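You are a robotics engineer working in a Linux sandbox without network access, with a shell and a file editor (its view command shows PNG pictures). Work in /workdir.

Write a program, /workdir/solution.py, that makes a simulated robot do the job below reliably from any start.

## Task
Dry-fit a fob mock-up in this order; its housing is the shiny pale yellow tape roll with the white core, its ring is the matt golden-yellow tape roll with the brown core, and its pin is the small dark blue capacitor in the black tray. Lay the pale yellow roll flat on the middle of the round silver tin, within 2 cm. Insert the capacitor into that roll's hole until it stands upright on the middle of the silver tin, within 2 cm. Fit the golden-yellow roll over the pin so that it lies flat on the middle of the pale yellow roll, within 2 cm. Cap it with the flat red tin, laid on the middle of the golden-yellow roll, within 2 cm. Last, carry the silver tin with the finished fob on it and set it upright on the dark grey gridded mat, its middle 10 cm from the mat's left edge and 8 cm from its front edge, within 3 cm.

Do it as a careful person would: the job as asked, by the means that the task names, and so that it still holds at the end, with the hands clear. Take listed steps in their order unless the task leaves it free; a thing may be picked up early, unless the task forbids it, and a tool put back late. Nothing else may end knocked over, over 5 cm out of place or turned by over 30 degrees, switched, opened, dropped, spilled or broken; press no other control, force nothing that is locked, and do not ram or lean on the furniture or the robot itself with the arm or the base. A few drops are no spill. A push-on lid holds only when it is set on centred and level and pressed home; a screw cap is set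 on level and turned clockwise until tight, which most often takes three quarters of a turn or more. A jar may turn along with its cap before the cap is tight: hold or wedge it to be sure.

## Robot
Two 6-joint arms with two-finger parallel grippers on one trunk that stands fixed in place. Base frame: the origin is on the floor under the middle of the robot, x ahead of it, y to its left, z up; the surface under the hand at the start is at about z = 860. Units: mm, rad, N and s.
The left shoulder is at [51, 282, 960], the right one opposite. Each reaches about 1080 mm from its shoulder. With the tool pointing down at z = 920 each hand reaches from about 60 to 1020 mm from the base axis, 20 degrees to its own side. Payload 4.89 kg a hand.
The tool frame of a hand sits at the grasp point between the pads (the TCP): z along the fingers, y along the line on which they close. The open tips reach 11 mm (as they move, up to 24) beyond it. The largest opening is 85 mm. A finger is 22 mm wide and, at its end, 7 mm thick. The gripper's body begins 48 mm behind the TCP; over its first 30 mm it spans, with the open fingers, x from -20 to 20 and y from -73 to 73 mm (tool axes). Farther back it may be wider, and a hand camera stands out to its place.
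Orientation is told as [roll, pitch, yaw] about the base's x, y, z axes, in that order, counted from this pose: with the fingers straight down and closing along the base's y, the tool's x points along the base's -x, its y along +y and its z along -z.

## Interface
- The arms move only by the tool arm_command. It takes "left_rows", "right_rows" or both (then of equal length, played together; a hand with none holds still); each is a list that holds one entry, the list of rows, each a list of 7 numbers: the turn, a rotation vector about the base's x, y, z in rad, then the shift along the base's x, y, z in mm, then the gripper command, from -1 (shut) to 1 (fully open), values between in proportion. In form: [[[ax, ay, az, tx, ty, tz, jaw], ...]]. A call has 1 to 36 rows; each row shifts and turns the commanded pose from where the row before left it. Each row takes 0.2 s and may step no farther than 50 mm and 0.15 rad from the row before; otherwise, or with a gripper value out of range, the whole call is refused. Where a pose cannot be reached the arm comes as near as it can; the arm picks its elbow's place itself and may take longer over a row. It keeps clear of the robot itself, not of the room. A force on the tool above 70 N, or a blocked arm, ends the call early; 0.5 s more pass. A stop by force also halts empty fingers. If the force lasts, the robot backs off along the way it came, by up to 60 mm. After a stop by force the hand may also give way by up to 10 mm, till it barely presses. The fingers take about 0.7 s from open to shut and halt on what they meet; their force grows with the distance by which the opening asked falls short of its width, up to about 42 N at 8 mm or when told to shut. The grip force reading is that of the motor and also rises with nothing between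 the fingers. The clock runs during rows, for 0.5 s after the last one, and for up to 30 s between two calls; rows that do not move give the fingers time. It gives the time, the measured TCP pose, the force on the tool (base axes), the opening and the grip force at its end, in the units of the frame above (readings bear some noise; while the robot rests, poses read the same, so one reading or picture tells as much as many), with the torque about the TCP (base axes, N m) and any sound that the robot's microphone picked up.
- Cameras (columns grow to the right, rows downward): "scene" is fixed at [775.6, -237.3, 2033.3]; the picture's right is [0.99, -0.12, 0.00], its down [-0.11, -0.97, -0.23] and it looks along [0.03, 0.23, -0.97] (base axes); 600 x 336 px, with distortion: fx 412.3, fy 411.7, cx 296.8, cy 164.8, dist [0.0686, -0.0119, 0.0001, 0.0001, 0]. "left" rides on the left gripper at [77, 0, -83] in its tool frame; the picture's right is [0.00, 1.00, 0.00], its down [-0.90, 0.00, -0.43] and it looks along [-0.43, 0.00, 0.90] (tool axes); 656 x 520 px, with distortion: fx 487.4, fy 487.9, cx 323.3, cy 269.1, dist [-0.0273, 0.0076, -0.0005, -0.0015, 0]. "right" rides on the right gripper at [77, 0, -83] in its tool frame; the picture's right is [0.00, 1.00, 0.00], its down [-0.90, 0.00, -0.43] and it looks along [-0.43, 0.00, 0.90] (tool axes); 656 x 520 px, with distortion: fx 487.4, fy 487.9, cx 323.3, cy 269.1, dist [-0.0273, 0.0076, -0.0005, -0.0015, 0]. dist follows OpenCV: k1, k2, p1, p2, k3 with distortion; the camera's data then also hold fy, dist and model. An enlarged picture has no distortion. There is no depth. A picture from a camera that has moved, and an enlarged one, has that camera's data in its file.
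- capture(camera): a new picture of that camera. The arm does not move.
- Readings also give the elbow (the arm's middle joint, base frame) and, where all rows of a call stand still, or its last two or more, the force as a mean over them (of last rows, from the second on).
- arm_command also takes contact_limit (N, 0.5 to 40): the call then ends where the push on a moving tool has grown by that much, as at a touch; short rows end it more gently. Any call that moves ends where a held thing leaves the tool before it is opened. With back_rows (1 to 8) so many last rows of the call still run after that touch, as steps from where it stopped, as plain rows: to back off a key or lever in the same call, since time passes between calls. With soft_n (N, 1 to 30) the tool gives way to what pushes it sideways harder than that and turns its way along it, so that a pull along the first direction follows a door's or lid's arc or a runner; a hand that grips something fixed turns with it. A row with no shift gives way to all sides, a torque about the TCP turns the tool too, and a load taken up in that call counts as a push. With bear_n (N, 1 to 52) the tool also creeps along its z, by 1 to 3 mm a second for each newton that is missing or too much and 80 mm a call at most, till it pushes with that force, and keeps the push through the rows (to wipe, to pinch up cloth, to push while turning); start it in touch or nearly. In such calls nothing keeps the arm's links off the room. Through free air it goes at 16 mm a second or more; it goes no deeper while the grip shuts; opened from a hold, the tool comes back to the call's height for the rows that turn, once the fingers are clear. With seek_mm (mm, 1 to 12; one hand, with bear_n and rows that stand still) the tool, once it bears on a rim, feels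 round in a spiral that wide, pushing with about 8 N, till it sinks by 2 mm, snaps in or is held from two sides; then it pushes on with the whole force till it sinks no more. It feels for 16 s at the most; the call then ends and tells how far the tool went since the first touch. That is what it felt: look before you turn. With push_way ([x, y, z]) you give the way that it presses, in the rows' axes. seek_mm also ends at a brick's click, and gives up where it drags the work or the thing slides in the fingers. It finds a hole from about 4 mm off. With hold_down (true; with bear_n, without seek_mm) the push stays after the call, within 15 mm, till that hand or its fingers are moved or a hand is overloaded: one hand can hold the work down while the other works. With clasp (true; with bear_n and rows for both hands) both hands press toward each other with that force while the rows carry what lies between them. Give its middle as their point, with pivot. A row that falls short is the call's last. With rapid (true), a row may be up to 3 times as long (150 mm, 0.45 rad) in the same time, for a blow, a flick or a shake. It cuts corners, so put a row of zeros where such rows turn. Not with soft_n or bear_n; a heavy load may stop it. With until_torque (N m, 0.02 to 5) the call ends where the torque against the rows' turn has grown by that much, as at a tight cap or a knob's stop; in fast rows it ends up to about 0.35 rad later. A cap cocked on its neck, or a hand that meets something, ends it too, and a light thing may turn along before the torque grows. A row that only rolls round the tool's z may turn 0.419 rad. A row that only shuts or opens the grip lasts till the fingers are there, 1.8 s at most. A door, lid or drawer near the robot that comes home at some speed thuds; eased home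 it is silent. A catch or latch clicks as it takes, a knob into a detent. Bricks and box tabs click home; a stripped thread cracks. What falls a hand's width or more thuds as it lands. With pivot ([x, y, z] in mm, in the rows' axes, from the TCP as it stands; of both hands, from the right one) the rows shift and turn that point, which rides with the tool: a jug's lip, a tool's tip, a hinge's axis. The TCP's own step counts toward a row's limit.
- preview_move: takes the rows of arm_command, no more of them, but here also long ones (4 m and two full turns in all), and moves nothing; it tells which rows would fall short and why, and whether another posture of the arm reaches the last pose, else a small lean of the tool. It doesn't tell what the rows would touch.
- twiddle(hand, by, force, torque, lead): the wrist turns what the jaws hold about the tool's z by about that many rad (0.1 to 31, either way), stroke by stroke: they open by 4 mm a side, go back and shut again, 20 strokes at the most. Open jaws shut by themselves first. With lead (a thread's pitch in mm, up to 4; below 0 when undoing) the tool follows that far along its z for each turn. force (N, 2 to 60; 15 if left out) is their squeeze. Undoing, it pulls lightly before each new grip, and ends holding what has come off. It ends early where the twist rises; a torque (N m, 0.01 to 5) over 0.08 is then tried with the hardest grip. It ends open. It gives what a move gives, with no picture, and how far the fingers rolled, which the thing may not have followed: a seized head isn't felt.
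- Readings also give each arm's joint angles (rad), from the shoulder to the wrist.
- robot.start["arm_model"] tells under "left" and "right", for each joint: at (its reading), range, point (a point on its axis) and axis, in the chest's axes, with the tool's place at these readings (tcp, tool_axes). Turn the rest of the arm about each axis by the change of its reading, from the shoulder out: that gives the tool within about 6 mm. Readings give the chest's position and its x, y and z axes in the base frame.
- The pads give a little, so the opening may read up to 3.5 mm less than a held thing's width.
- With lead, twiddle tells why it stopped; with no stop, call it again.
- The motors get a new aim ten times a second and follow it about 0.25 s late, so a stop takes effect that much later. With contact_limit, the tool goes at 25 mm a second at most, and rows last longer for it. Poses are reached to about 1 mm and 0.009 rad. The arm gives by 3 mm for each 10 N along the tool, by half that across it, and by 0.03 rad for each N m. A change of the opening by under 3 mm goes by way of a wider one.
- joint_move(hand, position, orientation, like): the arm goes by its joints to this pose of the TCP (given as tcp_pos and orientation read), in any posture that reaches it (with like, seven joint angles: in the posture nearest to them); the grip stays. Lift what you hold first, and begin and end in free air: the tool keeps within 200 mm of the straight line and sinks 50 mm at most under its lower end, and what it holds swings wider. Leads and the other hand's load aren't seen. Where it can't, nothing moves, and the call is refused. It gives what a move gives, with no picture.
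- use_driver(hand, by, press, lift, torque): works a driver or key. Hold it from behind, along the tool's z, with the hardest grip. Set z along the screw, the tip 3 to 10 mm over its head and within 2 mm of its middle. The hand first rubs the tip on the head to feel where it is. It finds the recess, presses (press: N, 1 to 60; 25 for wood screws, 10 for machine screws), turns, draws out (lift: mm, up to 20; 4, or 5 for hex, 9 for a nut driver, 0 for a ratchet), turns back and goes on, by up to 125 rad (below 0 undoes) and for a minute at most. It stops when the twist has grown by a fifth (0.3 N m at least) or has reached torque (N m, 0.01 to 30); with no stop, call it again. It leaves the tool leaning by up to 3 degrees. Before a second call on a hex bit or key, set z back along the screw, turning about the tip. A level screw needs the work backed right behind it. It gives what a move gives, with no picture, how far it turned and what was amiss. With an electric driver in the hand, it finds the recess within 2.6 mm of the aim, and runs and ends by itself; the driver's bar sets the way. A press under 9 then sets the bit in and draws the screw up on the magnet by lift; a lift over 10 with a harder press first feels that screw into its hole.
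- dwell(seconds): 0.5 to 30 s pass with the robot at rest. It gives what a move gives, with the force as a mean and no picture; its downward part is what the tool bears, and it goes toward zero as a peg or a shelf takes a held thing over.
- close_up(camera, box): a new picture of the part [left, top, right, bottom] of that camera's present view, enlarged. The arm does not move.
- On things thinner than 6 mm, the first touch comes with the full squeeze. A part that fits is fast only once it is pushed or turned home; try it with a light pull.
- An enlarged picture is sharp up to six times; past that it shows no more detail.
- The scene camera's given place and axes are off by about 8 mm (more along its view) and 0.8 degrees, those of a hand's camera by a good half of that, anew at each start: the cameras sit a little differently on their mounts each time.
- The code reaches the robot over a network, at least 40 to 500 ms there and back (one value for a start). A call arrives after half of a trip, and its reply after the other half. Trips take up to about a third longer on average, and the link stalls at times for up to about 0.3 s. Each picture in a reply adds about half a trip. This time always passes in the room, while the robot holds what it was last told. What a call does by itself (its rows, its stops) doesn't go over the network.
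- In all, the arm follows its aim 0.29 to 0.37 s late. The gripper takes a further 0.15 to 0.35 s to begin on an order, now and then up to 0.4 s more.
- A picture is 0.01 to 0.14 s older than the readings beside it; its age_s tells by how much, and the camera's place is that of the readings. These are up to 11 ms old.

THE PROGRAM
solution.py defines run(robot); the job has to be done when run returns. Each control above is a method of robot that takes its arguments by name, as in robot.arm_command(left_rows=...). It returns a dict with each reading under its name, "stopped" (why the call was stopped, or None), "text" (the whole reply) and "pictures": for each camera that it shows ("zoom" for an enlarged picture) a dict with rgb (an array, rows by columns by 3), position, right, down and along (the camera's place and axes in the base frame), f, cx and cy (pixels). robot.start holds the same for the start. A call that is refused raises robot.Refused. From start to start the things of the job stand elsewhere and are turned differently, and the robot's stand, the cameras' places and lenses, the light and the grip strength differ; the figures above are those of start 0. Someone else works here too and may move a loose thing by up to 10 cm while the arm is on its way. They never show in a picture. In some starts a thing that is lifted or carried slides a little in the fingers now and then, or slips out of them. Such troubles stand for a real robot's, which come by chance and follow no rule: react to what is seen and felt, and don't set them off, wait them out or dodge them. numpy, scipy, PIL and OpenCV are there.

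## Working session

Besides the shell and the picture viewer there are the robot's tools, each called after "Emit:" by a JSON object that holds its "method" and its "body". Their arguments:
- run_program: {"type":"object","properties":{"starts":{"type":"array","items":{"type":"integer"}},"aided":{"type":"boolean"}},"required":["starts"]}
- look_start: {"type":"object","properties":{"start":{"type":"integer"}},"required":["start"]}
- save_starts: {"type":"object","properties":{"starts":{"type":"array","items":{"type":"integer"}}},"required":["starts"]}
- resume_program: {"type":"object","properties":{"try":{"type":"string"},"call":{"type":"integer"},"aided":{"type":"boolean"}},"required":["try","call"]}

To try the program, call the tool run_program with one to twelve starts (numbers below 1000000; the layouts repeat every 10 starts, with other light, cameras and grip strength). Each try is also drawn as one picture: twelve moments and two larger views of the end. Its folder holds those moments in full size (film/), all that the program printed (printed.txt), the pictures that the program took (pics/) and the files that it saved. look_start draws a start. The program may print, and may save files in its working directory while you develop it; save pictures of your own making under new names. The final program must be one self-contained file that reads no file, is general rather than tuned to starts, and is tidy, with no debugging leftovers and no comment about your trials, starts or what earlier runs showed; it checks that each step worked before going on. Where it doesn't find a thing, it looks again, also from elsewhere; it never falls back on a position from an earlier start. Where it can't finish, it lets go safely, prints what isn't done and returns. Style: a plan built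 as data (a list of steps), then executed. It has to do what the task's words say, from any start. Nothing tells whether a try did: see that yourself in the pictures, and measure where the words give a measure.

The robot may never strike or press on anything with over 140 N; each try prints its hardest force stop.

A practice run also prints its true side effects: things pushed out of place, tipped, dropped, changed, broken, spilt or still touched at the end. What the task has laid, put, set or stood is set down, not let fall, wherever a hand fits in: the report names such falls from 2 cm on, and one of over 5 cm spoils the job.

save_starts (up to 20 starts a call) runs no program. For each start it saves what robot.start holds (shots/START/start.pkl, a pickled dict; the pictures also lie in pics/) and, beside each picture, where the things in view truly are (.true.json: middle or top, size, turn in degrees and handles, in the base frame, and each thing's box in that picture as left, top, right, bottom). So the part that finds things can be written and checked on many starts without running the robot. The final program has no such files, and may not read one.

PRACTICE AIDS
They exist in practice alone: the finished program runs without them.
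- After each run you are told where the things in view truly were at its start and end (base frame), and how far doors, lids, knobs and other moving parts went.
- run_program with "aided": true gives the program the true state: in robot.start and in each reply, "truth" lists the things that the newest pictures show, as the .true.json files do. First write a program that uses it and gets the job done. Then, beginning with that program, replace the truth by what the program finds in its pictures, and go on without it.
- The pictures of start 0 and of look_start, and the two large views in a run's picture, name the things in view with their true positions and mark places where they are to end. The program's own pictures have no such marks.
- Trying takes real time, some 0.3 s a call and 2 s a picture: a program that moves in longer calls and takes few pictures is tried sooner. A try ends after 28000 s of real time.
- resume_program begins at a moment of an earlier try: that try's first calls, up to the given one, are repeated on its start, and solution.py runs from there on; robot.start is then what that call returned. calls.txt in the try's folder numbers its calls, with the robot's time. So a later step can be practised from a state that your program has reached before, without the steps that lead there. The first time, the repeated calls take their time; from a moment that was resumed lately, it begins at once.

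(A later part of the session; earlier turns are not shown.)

```bash
cd /workdir && ls && wc -l src/*.py && cat dev/build.py && cat src/e_job.py
```

```text
dev
keep
pics
runs
shots
solution.py
src
start0
  275 src/a_view.py
  264 src/b_find.py
  250 src/c_bench.py
  246 src/d_arm.py
  392 src/e_job.py
 1427 total
import glob,sys
core=''.join(open(f).read() for f in sorted(glob.glob('/workdir/src/[a-z]_*.py')))
mode=sys.argv[1] if len(sys.argv)>1 else 'final'
if mode!='final':
    faults=('\n'.join(sys.argv[2:])+'\n'+open(f'/workdir/dev/{mode}.py').read()).replace('\n','\n    ') if mode!='dev' else 'pass'
    core+=open('/workdir/dev/wrap.py').read().replace('FAULTS',faults)
compile(core,'s','exec'); open('/workdir/solution.py','w').write(core); print(mode,core.count('\n'),'lines')


# ---------------------------------------------------------------------------- looking and handling

# Overlapping views of the bench within reach, for each hand: x, y, height over the bench, yaw in degrees.
SWEEP = {"right": [(580, -420, 255, 0), (700, -330, 180, 70), (580, -170, 255, 0), (700, -200, 160, -70)],
         "left": [(620, 300, 240, 0), (700, 230, 180, -70), (580, 30, 255, 0), (700, 100, 160, 70)]}


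class Worker:
    """Both arms at the bench; one of them works at a time."""

    def __init__(self, robot):
        self.robot, self.bench = robot, Bench()
        self.arms = [Arm(robot, name) for name in SWEEP]
        self.focus, self.last_grip, self.carried = None, None, []
        self.failed_grips = {name: [] for name in SHAPES}

    def way_to(self, arm, tool):
        """A clear path for the empty hand to this tool pose."""
        points = np.concatenate([finger_points(0, FULL_OPENING), HAND_BODY])
        return Room(self.bench.heights([])).arch(arm.side, [arm.tool, tool], points, BENCH + 40, 15, 40.0)

    def in_reach(self, arm, tool, onward=()):
        """Whether the arm can go to this tool pose and on through others, once the other arm has made way."""
        path = np.array([*self.way_to(arm, tool), *onward])
        path = path[np.linspace(0, len(path) - 1, min(len(path), 36)).round().astype(int)]
        rows = {a.name + "_rows": [a.rows(path if a is arm else [a.home] * len(path))] for a in self.arms}
        try:
            return "fall short" not in self.robot.preview_move(**rows)["text"]
        except self.robot.Refused:
            return False

    def travel(self, arm, tool, opening=FULL_OPENING):
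        """Bring the empty hand to this tool pose, with the other one out of its way."""
        others = [(other, other.home) for other in self.arms if other is not arm and apart(other.tool, other.home) > 10]
        arm.opening = opening
        for mover, end in others + [(arm, tool)]:
            path = self.way_to(mover, end)
            mover.go([*path, path[-1]])

    def look_at(self, point, height, yaw=0.0, past=-30.0):
        """A view of the point, from as near to it as either arm comes."""
        wanted = np.r_[point[:2] + past * heading(yaw)[:2], BENCH + height, 0, 0, yaw]
        for back, arm in itertools.product(range(0, 600, 20), sorted(self.arms, key=lambda a: apart(a.tool, point))):
            tool = shifted(wanted, back * unit((arm.home[:3] - point) * [1, 1, 0]))
            if strain(arm.side, tool[None])[0] > 5 and self.in_reach(arm, tool):
                self.travel(arm, tool)
                return arm.look()
        raise Trouble("no arm can look there")

    def look_around(self, point):
        """See anew what lies near this point, from three sides."""
        views = [self.look_at(point, 160, yaw, past) for yaw, past in ((-1.1, -40), (1.1, -40), (0, 35))]
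        self.bench.note_fixtures(views)
        self.bench.note_things(views)

    def sweep(self, wanted):
        """Look over the whole bench, from other places too if need be, till the wanted things are found."""
        seen = {arm: [] for arm in self.arms}
        for offset in ((0, 0, 0), (70, 40, 30), (-60, -60, -20)):
            views, calibrated = [], True
            for arm in self.arms:
                for x, y, height, yaw in SWEEP[arm.name]:
                    self.travel(arm, shifted(np.array([x, y, BENCH + height, 0, 0, np.radians(yaw)]), offset))
                    views.append(arm.look())
                    seen[arm].append(views[-1])
                calibrated &= arm.mount.any() or arm.calibrate(seen[arm])
            if calibrated:
                self.bench.note_fixtures(views)
                self.bench.note_things(views)
                if self.bench.mat and all(name in self.bench.poses for name in wanted):
                    return True
        return False

    def find(self, name):
        """Look for a thing where it was last seen, then at the silver tin, and then all over the bench."""
        for lead in (name, "silver"):
            if name not in self.bench.poses and lead in self.bench.last_seen:
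                self.look_around(self.bench.last_seen[lead])
        if name not in self.bench.poses and not self.sweep([name]):
            raise Lost(f"the {SHAPES[name].words} is not to be found")

    def track(self, view, name):
        """Note where the thing now is, by what lies uppermost on it; returns how it has shifted."""
        top = (self.bench.riders(name) + [name])[0] if name == "silver" else name
        pose = locate(view, top, self.bench.poses[top])
        if not pose:
            raise Trouble(f"the {SHAPES[top].words} is not seen where it should be")
        shift = pose.middle - self.bench.poses[top].middle
        self.bench.shift(top, shift)
        self.focus = pose.middle
        if name == "pin" and np.linalg.norm(shift) > 15:  # one view doesn't tell what it now stands on
            raise Trouble("the capacitor has been moved")
        return shift

    def load(self, name):
        """The thing and what goes along with it."""
        return [name] + (self.bench.riders(name) if name == "silver" else [])

    def choose(self, name, foot, via):
        """A grip, and where it takes the thing: to this foot if it can, else to a free spot on the way."""
        pose, spot = self.bench.poses[name], self.bench.free_spot(name)
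        room = Room(self.bench.heights(self.load(name)))
        targets = [(upright(name, foot), via)] if foot is not None else []
        targets.append((upright(name, spot), []))
        if pose.tilt > 30:  # from there the capacitor can be stood up, and the others tip onto their bottoms
            targets.append((leaning(name, spot, 90 if name == "pin" else min(pose.tilt, 70)), []))
        options = [grips(arm, room, name, pose, self.failed_grips[name]) for arm in self.arms]
        for target, corners in targets:
            ways = []
            for arms_grips in options:
                routed = ((grip, route(room, grip, name, pose, target, corners)) for grip in arms_grips)
                ways += itertools.islice((pair for pair in routed if pair[1]), 30)
            for grip, way in sorted(ways, key=lambda pair: pair[0].cost + pair[1].cost):
                if self.in_reach(grip.arm, shifted(grip.tool, HOVER * UP), [grip.tool, *way.path, way.rest]):
                    self.last_grip = grip
                    return grip, target, corners
        return None

    def take(self, name, foot, via):
        """Close the fingers on the thing, following it if it is moved meanwhile; None if there is no way."""
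        for _ in range(6):
            self.focus = self.bench.poses[name].middle
            choice = self.choose(name, foot, via)
            if not choice:
                return None
            _, arm, tool, width, opening = choice[0]
            self.travel(arm, shifted(tool, HOVER * UP), opening)
            shift = self.track(arm.look(), name)
            if np.linalg.norm(shift) > 3:
                continue
            arm.descend(shifted(tool, shift))
            view = arm.look()
            if self.bench.in_sight(view, name) and np.linalg.norm(self.track(view, name)) > 3:
                arm.rise(HOVER)
                continue
            arm.grip(width - 2.5)
            if name != "red":  # a hard squeeze could pop its lid
                arm.grip(0)
            if abs(arm.width - width) > 4.5:
                raise Trouble(f"the fingers did not close on the {SHAPES[name].words}")
            arm.holding, self.carried = True, self.load(name)
            return choice
        raise Trouble(f"the {SHAPES[name].words} does not keep still")

    def bear(self, arm, name, path, **options):
        """Carry the held thing along this path and note where that takes it; returns why it was stopped."""
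        start = arm.tool
        stopped = arm.follow(path, **options)
        for thing in self.carried:
            self.bench.poses[thing] = self.bench.poses[thing].carried(start, arm.tool)
        self.focus = self.bench.poses[name].middle
        return stopped

    def check_hold(self, grip, name):
        """See that the thing is still held, and how it sits in the fingers; returns the view."""
        poses, view = self.bench.poses, grip.arm.look()
        if grip.arm.width < grip.width - (1.8 if name == "red" else 5):
            grip.arm.holding = False
            raise Trouble(f"the {SHAPES[name].words} has slipped out of the fingers")
        if name == "silver":
            top = (self.bench.riders(name) + [name])[0]
            fit = locate_held(view, top, poses[top], 3)
            slide = fit.pose.middle - poses[top].middle
            if grip.arm.width < grip.width - 3 or not fit.good or np.linalg.norm(slide) > 11:
                raise Trouble("the silver tin or the fob on it has shifted in the fingers")
            for thing in self.carried:
                poses[thing] = Pose(poses[thing].middle + slide, poses[thing].axis)
            return view
        fit = locate_held(view, name, poses[name])
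        if fit.good:
            askew = fit.pose.axis @ poses[name].axis < np.cos(np.radians(2 if SHAPES[name].core else 6))
            poses[name] = Pose(fit.pose.middle, fit.pose.axis if askew else poses[name].axis)
        return view

    def check_base(self, view, name, base):
        """See, past the held thing, whether its base is still there; returns how that has shifted."""
        poses = self.bench.poses
        view.blank_out(view.fingers() + [skin(name, poses[name], 3.0)])
        fit = fit_pose([view], base, poses[base], 2)
        coloured = fit.colours > 0.3 or base == "silver"  # the tin mirrors what is held over it
        if coloured and fit.edges > 0.5 and apart(fit.pose.middle, poses[base].middle) < 3:
            return np.zeros(3)
        held = poses.pop(name)
        try:
            return self.track(view, base)
        finally:
            poses[name] = held

    def carry(self, grip, name, path):
        """Carry the held thing along this path, watching the hold; returns the last view."""
        for leg in path[:, None] if name == "silver" else (path,) if len(path) < 3 else (path[:1], path[1:]):
            stopped = self.bear(grip.arm, name, leg, stride=12.0 if len(leg) < 3 else 24.0)
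            view = self.check_hold(grip, name)
            if stopped:
                raise Trouble(f"the {SHAPES[name].words} was stopped on its way: {stopped}")
        return view

    def set_down(self, grip, name, target, rest):
        """Lower the held thing till it touches, and let go if that is at its target; returns whether it was."""
        arm, poses = grip.arm, self.bench.poses
        self.bear(arm, name, [np.r_[rest[:2], arm.tool[2], rest[3:]], shifted(rest, -8 * UP)],
                  stride=2.0, contact_limit=3)
        if arm.tool[2] - rest[2] > {"pin": 9, "silver": 12}.get(name, 4):
            return False
        arm.grip(release(name, grip))
        sunk = (target.middle - poses[name].middle) * UP
        for thing in self.carried:
            poses[thing] = Pose(poses[thing].middle + sunk, UP if poses[thing].tilt < 10 else poses[thing].axis)
        arm.holding, self.carried = False, []
        arm.rise(HOVER)
        return True

    def bring(self, grip, name, target, via=(), base=None):
        """Carry the held thing to its target, following the base under that if it is moved, and set it down."""
        arm, view = grip.arm, None
        for _ in range(10):
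            room = Room(self.bench.heights(self.carried))
            held = self.bench.poses[name]
            way = route(room, grip._replace(tool=arm.tool), name, held, target, () if view else via, slack=3.5)
            if not way:
                raise Trouble(f"the {SHAPES[name].words} cannot be brought to its place in this grip")
            off = abs(arm.tool - way.path[-1])
            if view and off[:3].max() < 3 and off[3:].max() < 0.1:
                shift = self.check_base(view, name, base) if base else np.zeros(3)
                target = Pose(target.middle + shift, target.axis)
                if np.linalg.norm(shift) > 3:
                    continue
                if self.set_down(grip, name, target, way.rest):
                    return
            view = self.carry(grip, name, way.path)
        raise Trouble(f"the {SHAPES[name].words} does not go down into its place")

    def try_move(self, name, foot=None, via=(), base=None):
        """Set the thing upright with its foot here, over its base; else take it a stage nearer to that.

        With no foot given it is set aside on a free spot. Returns whether a hand could get at it.
        """
        origin = self.bench.poses[name].middle
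        try:
            taken = self.take(name, foot, via)
        except Trouble:
            self.failed_grips[name].append(self.last_grip)
            raise
        if not taken:
            return False
        grip, target, corners = taken
        direct = foot is not None and apart(target.middle, foot) < 0.01
        try:
            self.bring(grip, name, target, corners, base if direct else None)
        except Trouble:
            if grip.arm.holding and direct and name != "silver":
                self.bring(grip, name, upright(name, self.bench.free_spot(name)))
                self.focus = foot
            raise
        if name == "silver" or target.tilt > 1:
            self.look_around(target.middle)
        else:
            self.track(self.look_at(target.middle, target.middle[2] - BENCH + 85, grip.arm.tool[5], 10), name)
        if foot is None:
            self.look_around(origin)
        return True

    def move(self, name, foot=None, via=(), base=None):
        """As try_move; a thing that is hemmed in is set aside instead, after those that are in the way."""
        if self.try_move(name, foot, via, base):
            return
        for other in self.bench.neighbours(name):
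            if {name, other} <= self.bench.poses.keys() and other not in self.load(name) and self.try_move(other):
                if name not in self.bench.poses or self.try_move(name):
                    return
        raise Trouble(f"no hand can get at the {SHAPES[name].words}")

    def let_go(self):
        """Set down whatever is held, right where it is, and draw the hands up; it has to be found anew."""
        self.bench.forget(self.carried)
        self.carried = []
        for arm in self.arms:
            if arm.holding:
                lowest = Room(np.full(MAP_SHAPE, BENCH)).gaps(arm.tool[None], finger_points(arm.width, arm.width))[0][0]
                arm.follow([shifted(arm.tool, -lowest * UP)], 2.0, contact_limit=3)
                arm.holding = False
            if arm.tool[2] < BENCH + 130:
                arm.grip(max(arm.opening, arm.width + 20))
                arm.rise(BENCH + 130 - arm.tool[2])

    def retire(self):
        self.let_go()
        self.travel(self.arms[0], self.arms[0].home)


# ---------------------------------------------------------------------------- the plan

class Step(NamedTuple):
    """A thing is to stand upright on its base: within limit of its place in the end, within aim when set."""
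    words: str
    action: Callable
    thing: str
    base: str
    limit: float
    aim: float
    centred_on: tuple = ()
    from_front_and_left: tuple = ()

    def place(self, bench):
        if self.base == "mat":
            return bench.mat.point(self.from_front_and_left[0], -self.from_front_and_left[1], BENCH + MAT_THICKNESS)
        return bench.poses[self.base].middle + SHAPES[self.base].height / 2 * UP

    def holds(self, bench, within):
        if self.thing not in bench.poses or not (bench.mat if self.base == "mat" else self.base in bench.poses):
            return False
        pose, place = bench.poses[self.thing], self.place(bench)
        return pose.tilt < 8 and apart(pose.middle, place) < within and abs(bench.foot(self.thing) - place[2]) < 6


def fit_part(worker, step):
    """Add the step's part to the fob, once all that doesn't yet belong there is off it."""
    bench = worker.bench
    if "silver" not in bench.poses:
        return worker.find("silver")
    fitted = [earlier.thing for earlier in PLAN[:PLAN.index(step) + 1]]
    for name in bench.riders("silver") + (bench.riders(step.thing) if step.thing in bench.poses else []):
        if name not in fitted + ["silver"]:
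            return worker.move(name)
    if step.thing not in bench.poses:
        return worker.find(step.thing)
    middle = np.mean([bench.poses[name].middle for name in step.centred_on], 0)
    return worker.move(step.thing, np.r_[middle[:2], step.place(bench)[2]], base=step.centred_on[0])


def carry_tin(worker, step):
    """Carry the tin with the fob to its place, coming onto the mat over its front edge."""
    bench = worker.bench
    bench.note_fixtures([worker.look_at(bench.mat.point(0, 0, BENCH), 240, past=-110)])
    place, tin = step.place(bench), bench.poses["silver"].middle
    gate = upright("silver", place).middle - (step.from_front_and_left[0] + 40) * heading(bench.mat.yaw)
    worker.move("silver", place, [] if bench.on_mat(tin, 45) and apart(tin, place) < 130 else [gate])


PLAN = [
    Step("lay the pale yellow roll on the silver tin", fit_part, "pale", "silver", 20, 7, ("silver",)),
    Step("stand the capacitor in that roll's hole", fit_part, "pin", "silver", 20, 15, ("pale",)),
    Step("fit the golden-yellow roll over the pin", fit_part, "gold", "pale", 20, 7, ("pale", "pin")),
    Step("cap the fob with the red tin", fit_part, "red", "gold", 20, 8, ("gold",)),
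    Step("carry the silver tin to the mat", carry_tin, "silver", "mat", 30, 20, from_front_and_left=(80, 100)),
]
MOST_MOVES, MOST_TROUBLES = 40, 12


def undone(bench):
    """The steps that don't hold, with a margin for the error of measuring."""
    return [step for step in PLAN if not step.holds(bench, step.limit - 4)]


def execute(worker):
    """Work on the first step that doesn't hold, until all do and the last one was done last."""
    if not worker.sweep(SHAPES) and not worker.bench.mat:
        raise Lost("the bench with the gridded mat is not to be made out")
    troubles, rattled, latest = 0, False, None
    for _ in range(MOST_MOVES):
        try:
            if rattled:
                worker.let_go()
                worker.look_around(worker.focus)
                rattled = False
            if latest is PLAN[-1] and not undone(worker.bench):
                return
            step = next((step for step in PLAN if not step.holds(worker.bench, step.aim)), PLAN[-1])
            print("Step:", step.words)
            step.action(worker, step)
            latest = step
        except Trouble as trouble:
            print("Trouble:", trouble)
            troubles, rattled = troubles + 1, worker.focus is not None
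            if troubles == MOST_TROUBLES:
                return


def run(robot):
    worker = Worker(robot)
    try:
        execute(worker)
    except (Lost, Trouble, robot.Refused) as reason:
        print("Giving up:", reason)
    try:
        worker.retire()
    except (Trouble, robot.Refused) as reason:
        print("The hands could not be drawn fully back:", reason)
    left = undone(worker.bench)
    print("Not done: " + "; ".join(step.words for step in left) if left else "All steps are done.")
```

```bash
cd /workdir && cat src/d_arm.py
```

```text
# ---------------------------------------------------------------------------- arms and the room they need

SHOULDER = np.array([60.0, 420.0, 960.0])  # where the left arm's first two axes meet
HOVER = 60.0
HAND_BODY = np.array(
    list(itertools.product((-20, 0, 20), np.linspace(-73, 73, 11), (-48, -63, -78)))
    + list(itertools.product((55, 77, 100), (-22, 0, 22), (-70, -88, -106)))
    + list(itertools.product((-60,), (-22, 0, 22), (-108, -124, -140)))
    + [(40 * np.cos(a), 40 * np.sin(a), z) for a in np.arange(12) * np.pi / 6 for z in range(-80, -250, -20)])


def finger_points(width, opening):
    """Points, in the tool's axes, of the room that the fingers sweep between these two openings."""
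    return np.array([(x, side * y, tip_reach(width) - back) for side in (1, -1) for x in np.linspace(-11, 11, 6)
                     for back, thick in ((0, 7), (8, 11), (15, 15), (30, 21), (45, 26))
                     for y in np.linspace(width / 2 + 3, opening / 2 + thick, 4)])


def strain(side, tools):
    """For each tool pose: by how much the arm is short of full stretch, and its wrist clear of the bench."""
    axes = tool_axes(tools)
    ahead, along = -axes[..., 0], axes[..., 2]
    wrist = tools[:, :3] - 242 * along - SHOULDER * [1, side, 1]
    azimuth = np.arctan2(wrist[:, 1], wrist[:, 0]) + side * np.arcsin(133.3 / np.hypot(*wrist[:, :2].T).clip(134))
    out = np.stack([np.cos(azimuth), np.sin(azimuth), 0 * azimuth], -1)
    link = unit(np.cross(along, np.cross(UP, out)))
    forearm = wrist - 100 * link
    twist = np.arccos((link * ahead).sum(1).clip(-1, 1))
    spare = 806 - np.hypot((forearm * out).sum(1), forearm[:, 2])
    return (np.where((twist < 2.9) & (abs(tools[:, 5] - azimuth) < 2.8), spare, -1),
            forearm[:, 2] + SHOULDER[2] - BENCH - 90)


class Room:
    """The room that there is over a map of heights."""

    def __init__(self, heights):
        self.heights = {margin: spread(heights, margin) for margin in (2, 6, 14)}

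    def gaps(self, tools, points, floor=BENCH):
        """For each side margin and tool pose: how far these points of the tool are above all else."""
        points = tools[:, None, :3] + points @ tool_axes(tools).swapaxes(1, 2)
        return [(points[..., 2] - on_map(h, points).clip(floor)).min(1) for h in self.heights.values()]

    def awkwardness(self, side, tools, width, opening):
        """A cost for bringing the hand straight down into each tool pose; infinite where it can't be."""
        spare, wrist = strain(side, tools)
        spare = np.minimum(spare, strain(side, shifted(tools, 1.5 * HOVER * UP))[0])
        if spare.max() < 0:
            return np.full(len(tools), np.inf)
        tight, near, wide = self.gaps(tools, finger_points(width, opening))
        body = self.gaps(tools, HAND_BODY)[-1]
        cost = 30 * (near < 1) + 10 * (wide < 1) + 10 * (ramp(body, 10, 0) + ramp(spare, 20, 0) + ramp(wrist, 25, 0))
        return np.where((tight > 1) & (body > 1) & (spare > 3) & (wrist > 0), cost, np.inf)

    def arch(self, side, tools, points, floor, clearance, stride):
        """A path through these tool poses, raised to keep the tool's points clear and drawn in to stay in reach."""
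        low = np.concatenate([np.linspace(a, b, 2 + int(max(apart(a, b) / stride, abs(a - b)[3:].sum() / 0.12)))
                              for a, b in zip(tools, tools[1:])])
        index = np.arange(len(low))
        for _ in range(15):
            lift = np.maximum(clearance - self.gaps(low, points, floor)[-1], -strain(side, low)[1]).clip(0)
            path = low.copy()
            path[:, 2] = (low[:, 2] + lift - 0.5 * stride * (abs(index[:, None] - index) - 1).clip(0)).max(1)
            far = 1 + np.flatnonzero(strain(side, path)[0][1:-1] < 2)
            if not len(far):
                break
            low[far, :2] += 10 * unit(SHOULDER[:2] * [1, side] - low[far, :2])
        return path


class Arm:
    """One arm with its gripper and its camera. Every move starts from the measured pose."""

    def __init__(self, robot, name):
        self.robot, self.name, self.side = robot, name, 1 if name == "left" else -1
        self.home = np.array([430.0, 400.0 * self.side, BENCH + 240, 0, 0, 0])
        self.opening, self.holding = FULL_OPENING, False
        self.mount, self.bench_colour = np.zeros(6), np.zeros(3)
        self.read(robot.start)

    def read(self, reply):
        self.tool = np.r_[reply[self.name + "_tcp_pos"], reply[self.name + "_orientation"]]
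        self.width = reply[self.name + "_gripper_width"]

    def rows(self, path):
        """The command rows that lead through these tool poses, one row each."""
        poses = np.array([self.tool, *path])
        turns = Rotation.from_euler("xyz", poses[:, 3:])
        jaw = np.full(len(path), 2 * self.opening / FULL_OPENING - 1)
        return np.c_[(turns[1:] * turns[:-1].inv()).as_rotvec(), np.diff(poses[:, :3], axis=0), jaw].tolist()

    def follow(self, path, stride=48.0, **options):
        """Go through these tool poses; returns why the arm was stopped, or None."""
        poses = [self.tool]
        for tool in path:
            change = tool - poses[-1]
            count = 1 + int(max(np.linalg.norm(change[:3]) / stride, np.abs(change[3:]).sum() / 0.14))
            poses += list(np.linspace(poses[-1], tool, count + 1)[1:])
        rows = self.rows(poses[1:])
        for first in range(0, len(rows), 36):
            reply = self.robot.arm_command(**{self.name + "_rows": [rows[first:first + 36]]}, **options)
            self.read(reply)
            if reply["stopped"]:
                return reply["stopped"]
        return None

    def go(self, path, stride=48.0, **options):
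        stopped = self.follow(path, stride, **options)
        if stopped:
            raise Trouble(f"the {self.name} arm was stopped: {stopped}")
        if np.linalg.norm(self.tool[:3] - path[-1][:3]) > 10:
            raise Trouble(f"the {self.name} arm fell short of its aim")

    def descend(self, tool):
        """Feel the way down to this tool pose and take up what the arm falls short of it."""
        self.go([tool], 5.0, contact_limit=6)
        for _ in range(2):
            if abs(self.tool[2] - tool[2]) > 0.5 or apart(self.tool, tool) > 1.3:
                self.go([tool], 5.0, contact_limit=6)

    def rise(self, height):
        self.follow([shifted(self.tool, height * UP)], 15.0)

    def grip(self, opening):
        self.opening = min(opening, FULL_OPENING)
        self.follow([self.tool])

    def look(self):
        picture = self.robot.capture(camera=self.name)["pictures"][self.name]
        return View(picture, self.tool, self.width, self.mount, self.bench_colour)

    def calibrate(self, views):
        """Calibrate the camera from these views of it, and correct them; returns whether that worked."""
        self.bench_colour = bench_colour(views)
        for view in views:
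            view.prepare(np.zeros(6), self.bench_colour)
        mount = find_mount(views)
        self.mount = self.mount if mount is None else mount
        for view in views:
            view.prepare(self.mount, self.bench_colour)
        return mount is not None


# ---------------------------------------------------------------------------- choosing grips and routes

class Grip(NamedTuple):
    cost: float
    arm: Arm
    tool: np.ndarray
    width: float
    opening: float


class Route(NamedTuple):
    """A path that brings a held thing over its target, and the tool pose that sets it down."""
    cost: float
    path: np.ndarray
    rest: np.ndarray


def tool_at(tips, width, lean, yaw):
    """The tool pose that puts the middle of the finger tips at this point."""
    return np.r_[tips + tip_reach(width) * (np.sin(lean) * heading(yaw) + np.cos(lean) * UP), 0, lean, yaw]


def holds_on(name, pose):
    """Ways to hold the thing, whatever is around it: (width, tool pose, cost)."""
    _, radius, height, disc, _ = SHAPES[name]
    by_lid = name == "red" and pose.tilt < 45
    width = 2 * (disc if by_lid else radius)
    if name == "silver":  # from the side, under the fob that rides on it
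        for lean, yaw, gap in itertools.product(np.radians((66, 60, 54)), np.radians(range(-150, 151, 6)), (2, 4)):
            tips = pose.middle + (gap + 11 * np.sin(lean) - height / 2) * UP - 8 * heading(yaw)
            yield width, tool_at(tips, width, lean, yaw), 15 * gap - 150 * lean
        return
    yaws = np.radians(range(-120, 121, 15))
    if 1 < pose.tilt < 179:
        yaws = (np.arctan2(pose.axis[1], pose.axis[0]) + np.array([np.pi, 0])) % (2 * np.pi) - np.pi
    # How far the tips pass the middle: the capacitor is held high, to go into the hole, the red tin by its lid.
    deepest = {"pin": 3.0 if pose.tilt > 1 else -4.5, "red": -0.2 if by_lid else 2.0}.get(name, 6.0)
    leans = np.radians(range(-42, 70 if pose.tilt > 1 else 1, 6))
    for yaw, lean, short, aside in itertools.product(yaws, leans, (0,) if by_lid else (0, 2.5), (0, 1, -1)):
        sideways, _, along = tool_axes(np.array([0, 0, 0, 0, lean, yaw])).T
        tips = pose.middle + (deepest - short) * along + aside * max(5, 13 - height / 2) * sideways
        askew = np.linalg.norm(np.cross(along, pose.axis))
        yield (width, tool_at(tips, width, lean, yaw),
               80 * askew + 15 * abs(lean) + 6 * abs(yaw) + 15 * short + 20 * abs(aside))
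    if name == "pin" and 70 < pose.tilt < 110:  # by its ends, if it lies against something
        for yaw, aside in itertools.product((yaws + 1.5 * np.pi) % (2 * np.pi) - np.pi, (0, 6, -6)):
            tips = pose.middle + 2 * pose.axis - 5 * UP + aside * heading(yaw)
            yield 29.0, tool_at(tips, 29.0, 0, yaw), 200 + 3 * abs(aside)


def grips(arm, room, name, pose, failed):
    """The arm's grips on the thing that have room and are in reach, the best first; failed ones count as worse."""
    found = []
    for width, holds in itertools.groupby(holds_on(name, pose), key=lambda hold: hold[0]):
        _, tools, costs = map(np.array, zip(*holds))
        costs = costs + sum(20 * (abs(tools - f.tool)[:, 3:].max(1) < 0.2) for f in failed if f.arm is arm)
        for play, extra in ((25, 0), (8, 100 if name == "silver" else 25)):
            opening = min(width + play, FULL_OPENING)
            total = costs + extra + room.awkwardness(arm.side, tools, width, opening) + apart(arm.tool, tools) / 100
            found += [Grip(cost, arm, tool, width, opening) for cost, tool in zip(total, tools) if cost < np.inf]
    return sorted(found, key=lambda grip: grip.cost)


def route(room, grip, name, held, target, via, slack=0.0):
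    """The best route, by way of these points, for a thing in this grip; None if there is none.

    At the target the fingers may touch down before the thing does, by the slack.
    """
    own_axis = held.axis
    if SHAPES[name].core and held.tilt > 45 and held.axis @ tool_axes(grip.tool)[:, 2] > 0:
        own_axis = -held.axis
    level = unit(own_axis * [1, 1, 0]) if held.tilt < 160 else -heading(grip.tool[5])
    wanted = np.hypot(*target.axis[:2]) * level + target.axis * UP
    hinge = unit(np.cross(own_axis, wanted) + 1e-6 * tool_axes(grip.tool)[:, 1])
    righting = Rotation.from_rotvec(hinge * np.arccos(np.clip(own_axis @ wanted, -1, 1)))
    if righting.apply(tool_axes(grip.tool)[:, 2])[2] > -0.3:  # the hand would have to lie too flat
        return None
    swings = np.radians(range(-180, 180, 5))
    turns = Rotation.from_rotvec(swings[:, None] * UP) * righting
    tools = np.c_[target.middle + turns.apply(grip.tool[:3] - held.middle),
                  (turns * Rotation.from_euler("xyz", grip.tool[3:])).as_euler("xyz")]
    sink = 8 if name == "pin" and target.middle[2] > STACKED["pin"] else 0  # the fingers stop on the roll
    costs = (room.awkwardness(grip.arm.side, shifted(tools, (sink + slack) * UP), grip.width, release(name, grip))
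             + (15 if name == "silver" else 6) * abs(swings)
             + 100 * (target.tilt > 80) * (1 - turns.apply(own_axis) @ target.axis))
    load = (skin(name, held, 8.0) - grip.tool[:3]) @ tool_axes(grip.tool)
    points = np.concatenate([load, finger_points(grip.width, grip.width), HAND_BODY])
    floor, clearance = (12, 8) if name == "silver" else (20, 15)  # the loose fob is carried low
    best = np.argsort(costs)[:min(5, np.isfinite(costs).sum())]
    for cost, tool in zip(costs[best], tools[best]):
        corners = [grip.tool] + [shifted(tool, point - target.middle) for point in via] + [tool]
        path = room.arch(grip.arm.side, corners, points, BENCH + floor, clearance, 20.0)
        if (strain(grip.arm.side, path)[0] > 0).all():
            return Route(cost + path[:, 2].max() - grip.tool[2], path, tool)
    return None


def release(name, grip):
    """The opening with which the thing is let go."""
    return min(grip.width + {"pin": 6, "silver": 25}.get(name, 16), FULL_OPENING)
```

```bash
cd /workdir && cat src/c_bench.py
```

```text
# ---------------------------------------------------------------------------- the map of the bench

MAP_CORNER, MAP_SHAPE, MAP_PITCH = np.array([350.0, -700.0]), (400, 700), 2.0
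MAP_CELLS = MAP_CORNER + MAP_PITCH * np.moveaxis(np.indices(MAP_SHAPE), 0, -1)
MAT_THICKNESS, TRAY_SIZE, TRAY_HEIGHT, CLUTTER_HEIGHT = 2.0, np.array([110.0, 150.0]), 22.0, 60.0
STACKED = {"silver": BENCH, "pale": BENCH + 23, "pin": BENCH + 23, "gold": BENCH + 43, "red": BENCH + 62}


class Frame(NamedTuple):
    """A place and a turn on the bench."""
    origin: np.ndarray
    yaw: float

    def local(self, points):
        return (points[..., :2] - self.origin) @ Rotation.from_euler("z", self.yaw).as_matrix()[:2, :2]

    def point(self, ahead, left, z):
        return np.r_[self.origin, z] + ahead * heading(self.yaw) + left * heading(self.yaw + np.pi / 2)


def on_map(grid, points):
    cells = np.clip(np.rint((points[..., :2] - MAP_CORNER) / MAP_PITCH).astype(int), 0, np.array(MAP_SHAPE) - 1)
    return grid[cells[..., 0], cells[..., 1]]


def spread(grid, margin):
    """Each cell's greatest value within this distance."""
    size = 2 * round(margin / MAP_PITCH) + 1
    return cv2.dilate(np.float32(grid), cv2.getStructuringElement(cv2.MORPH_ELLIPSE, (size, size)))


def mosaic(views, feature, z):
    """The mean of a feature over the views that show each map cell at height z; 0 where none does."""
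    total = sum(v.flatten(np.float32(np.dstack([feature(v) * (v.hidden == 0), v.hidden == 0])),
                          z, MAP_CORNER, MAP_SHAPE, MAP_PITCH) for v in views)
    return total[..., 0] / np.maximum(total[..., 1], 0.5)


def dark_grey(view):
    light, red, blue = cv2.split(cv2.medianBlur(view.colour, 5))
    return (blue - red > 0.28) & (blue - red < 0.7) & (light < -0.1)


def gridded(view):
    lines = cv2.morphologyEx(view.colour[..., 0], cv2.MORPH_TOPHAT, np.ones((7, 7))).clip(0, 0.15)
    return dark_grey(view) * ramp(cv2.blur(lines, (25, 25)), 0.015, 0.035)


def best_frame(layers, yaws):
    """Where features best fill their regions (each a test of local x and y): the least share and the frame."""
    offsets = MAP_PITCH * (np.moveaxis(np.indices((151, 151)), 0, -1) - 75)
    found = []
    for yaw in np.radians(yaws):
        regions = [np.float32(test(*np.moveaxis(Frame(np.zeros(2), yaw).local(offsets), -1, 0))) for _, test in layers]
        shares = np.dstack([cv2.filter2D(layer[0], -1, r / r.sum(), borderType=cv2.BORDER_CONSTANT)
                            for layer, r in zip(layers, regions)])
        cell = np.unravel_index(shares.sum(2).argmax(), MAP_SHAPE)
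        found.append((shares[cell].sum(), shares[cell].min(), Frame(MAP_CELLS[cell], yaw)))
    return max(found, key=lambda f: f[0])[1:]


def find_mat(views):
    """The mat's front left corner, with x along its left edge; None if it isn't seen."""
    grid, bare = mosaic(views, gridded, BENCH + MAT_THICKNESS), mosaic(views, View.bare, BENCH)
    grey = mosaic(views, dark_grey, BENCH + MAT_THICKNESS)
    share, corner = best_frame([
        (grid, lambda x, y: (x > 0) & (x < 70) & (y < 0) & (y > -130)),
        (grey, lambda x, y: (x > 0) & (x < 12) & (y < 0) & (y > -220)),
        (grey, lambda x, y: (x > 0) & (x < 70) & (y < 0) & (y > -12)),
        (bare, lambda x, y: (x > -12) & (x < 0) & (y < 12) & (y > -220)),
        (bare, lambda x, y: (x > -12) & (x < 70) & (y < 12) & (y > 0)),
    ], np.arange(-40, 41, 2))
    return corner if share > 0.5 else None


def find_tray(views):
    """The middle of the black tray; None if it isn't seen."""
    def beyond(x, y):
        return np.maximum(abs(x) - TRAY_SIZE[0] / 2, abs(y) - TRAY_SIZE[1] / 2)

    dark = mosaic(views, dark_grey, BENCH + TRAY_HEIGHT)
    other = mosaic(views, lambda v: ~dark_grey(v), BENCH + TRAY_HEIGHT)
    share, middle = best_frame([(dark, lambda x, y: abs(beyond(x, y) + 12) < 12),
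                                (other, lambda x, y: abs(beyond(x, y) - 8) < 8)], np.arange(-90, 90, 5))
    return middle if share > 0.8 else None


def upright(name, foot):
    return Pose(foot + SHAPES[name].height / 2 * UP)


def leaning(name, foot, tilt):
    """The thing on its rim, with its top turned by so many degrees toward the robot."""
    sine, cosine = np.sin(np.radians(tilt)), np.cos(np.radians(tilt))
    rise = SHAPES[name].radius * sine + SHAPES[name].height / 2 * cosine
    return Pose(foot + rise * UP, np.array([-sine, 0, cosine]))


def settled(views, name, pose):
    """A thing that nearly stands on a face is taken to stand, and one that nearly lies on its side, to lie."""
    lean = min(pose.tilt, 180 - pose.tilt)
    if {"pin": 25, "red": 10}.get(name, 8) < lean < 78:
        return pose
    axis = unit(pose.axis * (UP if lean < 45 else [1, 1, 0]))
    return fit_pose([v for v in views if v.shows(pose.middle)] or views, name, Pose(pose.middle, axis), 3).pose


class Bench:
    """What is known to lie where."""

    def __init__(self):
        self.poses, self.last_seen, self.mat, self.tray = {}, {}, None, None
        self.bare = np.zeros(MAP_SHAPE, bool)
        self.top = np.zeros(MAP_SHAPE, np.uint8)
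        self.clutter = np.zeros(MAP_SHAPE, np.uint8)

    def note_fixtures(self, views):
        """Map the mat, the tray, the bench top and the blue mat with its clutter."""
        self.mat, self.tray = find_mat(views) or self.mat, find_tray(views) or self.tray
        if self.tray:
            self.last_seen.setdefault("pin", self.tray.point(0, 0, BENCH))
        self.bare |= cv2.medianBlur(mosaic(views, View.bare, BENCH), 5) > 0.6
        blue = mosaic(views, lambda v: (v.colour[..., 1] < -0.5) & (v.colour[..., 2] > 0.35), BENCH) > 0.6
        for region, cells in ((self.top, self.bare), (self.clutter, blue)):
            points = cv2.findNonZero(cv2.morphologyEx(np.uint8(cells), cv2.MORPH_OPEN, np.ones((11, 11))) | region)
            if points is not None:
                cv2.fillConvexPoly(region, cv2.convexHull(points), 1)

    def forget(self, names):
        self.last_seen.update({name: self.poses.pop(name).middle for name in names})

    def astray(self, name, point):
        """How far the point is from where the thing was last seen, or from the silver tin if that is nearer."""
        last = self.last_seen.get(name, point)
        return min(apart(point, last), apart(point, self.last_seen.get("silver", last)))

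    def credible(self, name, fit, least_merit):
        """Whether to believe a fit: the farther astray it lies, the better it has to be."""
        return fit.good and fit.merit > min(least_merit + self.astray(name, fit.pose.middle) / 400, 2.7)

    def note_things(self, views):
        """Bring the poses up to date with these views; a thing that isn't where it was is forgotten."""
        before, unsure = dict(self.poses), {}
        self.forget(before)
        for name in SHAPES:
            fit = search(views, name, self.may_hold_thing)
            same = fit_pose(views, name, before[name], 2) if name in before else Fit(None)
            if same.good and (fit.merit < same.merit or settled(views, name, fit.pose).axis @ same.pose.axis > 0.999):
                self.poses[name] = same.pose
            elif self.credible(name, fit, 2.5):
                self.poses[name] = settled(views, name, fit.pose)
            else:
                unsure[name] = fit
        for name, fit in reversed(unsure.items()):
            for view in views:
                view.blank_out(sum((wedges(*other) for other in self.poses.items()), view.fingers()))
            pose = self.hidden_pose(views, name, before.get(name))
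            if not pose and name in before and not any(v.shows(before[name].middle, 45) for v in views):
                pose = before[name]
            if not pose and not self.credible(name, fit, 1.9):
                fit = search(views, name, lambda point: self.may_hold_thing(point) and self.astray(name, point) < 250)
            if pose or self.credible(name, fit, 1.9):
                self.poses[name] = pose or settled(views, name, fit.pose)
        for name in sorted(self.poses, key=self.foot):
            self.correct_height(name, views)

    def correct_height(self, name, views):
        """Take a thing that stands or lies level to rest on what is beneath it."""
        pose = self.poses[name]
        levels = [on_map(self.heights(SHAPES), pose.middle)]
        levels += [below.middle[2] + SHAPES[other].height / 2
                   for other, below in self.poses.items() if name in self.riders(other)]
        drop = min((self.foot(name) - level for level in levels), key=abs)
        if round(pose.tilt) % 90 == 0 and abs(drop) < (14 if name == "pin" else 4):
            seen = [v.at_height(v.project(pose.middle), pose.middle[2] - drop) for v in views if v.shows(pose.middle)]
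            self.poses[name] = Pose(seen[0] if len(seen) == 1 else pose.middle - drop * UP, pose.axis)

    def hidden_pose(self, views, name, last):
        """Where an unseen thing must be, to judge by those that rest on it; None if nothing tells."""
        height = SHAPES[name].height
        for other, pose in self.poses.items():
            if last and apart(pose.middle, last.middle) < 22 and self.foot(other) > last.middle[2] + height / 2 - 3:
                return last if name == "pin" else locate_covered(views, name, last)
        upper = {"silver": "pale", "pale": "gold", "gold": "red", "pin": "red" if last else None}.get(name)
        if upper in self.poses and self.poses[upper].tilt < 1 and -4 < self.foot(upper) - STACKED[upper] < 6:
            foot = np.r_[self.poses[upper].middle[:2], self.foot(upper) - STACKED[upper] + STACKED[name]]
            return locate_covered(views, name, upright(name, foot))
        return None

    def on_mat(self, points, margin=0.0):
        ahead, left = np.moveaxis(self.mat.local(points), -1, 0)
        return (ahead > -margin) & (left < margin)

    def may_hold_thing(self, point):
        if self.mat and self.on_mat(point):
            return self.mat.local(point)[0] < 200 and not on_map(self.clutter, point - 25 * heading(self.mat.yaw))
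        return bool(on_map(self.top, point))

    def foot(self, name):
        return skin(name, self.poses[name], 4.0)[:, 2].min()

    def riders(self, name):
        """The things that lie on this one or over it, the topmost first."""
        middle = self.poses[name].middle
        return sorted((other for other, pose in self.poses.items() if pose.middle[2] > middle[2] + 4
                       and apart(pose.middle, middle) < SHAPES[name].radius + SHAPES[other].radius - 6),
                      key=lambda other: -self.poses[other].middle[2])

    def neighbours(self, name):
        """The things that are too near to this one for a finger to go between, the topmost first."""
        middle = self.poses[name].middle
        return sorted((other for other, pose in self.poses.items() if other != name
                       and apart(pose.middle, middle) < SHAPES[name].radius + SHAPES[other].radius + 30),
                      key=lambda other: -self.poses[other].middle[2])

    def heights(self, without):
        """How high each cell is taken up, leaving out the named things."""
        heights = np.where(cv2.erode(self.clutter, np.ones((21, 21))), BENCH + CLUTTER_HEIGHT, BENCH).astype(np.float32)
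        if self.mat:
            heights += MAT_THICKNESS * self.on_mat(MAP_CELLS)
        if self.tray:
            beyond = (np.abs(self.tray.local(MAP_CELLS)) - TRAY_SIZE / 2).max(-1)
            heights += np.select([beyond < -9, beyond < 2], [4.0, TRAY_HEIGHT])
        for name in self.poses.keys() - set(without):
            points = skin(name, self.poses[name], 1.2)
            cells = tuple(on_map(index, points) for index in np.indices(MAP_SHAPE))
            np.maximum.at(heights, cells, points[:, 2])
        return heights

    def in_sight(self, view, name):
        """Whether nothing else that is known stands between the camera and the thing."""
        ray = np.linspace(self.poses[name].middle, view.place, 100)
        return (ray[:, 2] > on_map(self.heights([name] + self.riders(name)), ray)).all()

    def free_spot(self, name):
        """A place near the thing, on the bare bench, that has room around it and that both arms reach."""
        free = self.bare & (self.heights([]) <= BENCH)
        room = cv2.distanceTransform(np.uint8(free), cv2.DIST_L2, 5) * MAP_PITCH
        reach = np.maximum(*(apart(MAP_CELLS, SHOULDER * [1, side, 1]) for side in (1, -1)))
        merit = room.clip(0, 65) - 0.05 * apart(MAP_CELLS, self.poses[name].middle) - (reach - 830).clip(0)
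        return np.r_[MAP_CELLS[np.unravel_index(merit.argmax(), MAP_SHAPE)], BENCH]

    def shift(self, name, by):
        """Note that the thing has been shifted, along with whatever it is stacked with."""
        middle = self.poses[name].middle
        for other, pose in self.poses.items():
            if other == name or (apart(pose.middle, middle) < 22 and np.linalg.norm(by) > 3):
                self.poses[other] = Pose(pose.middle + by, pose.axis)
```

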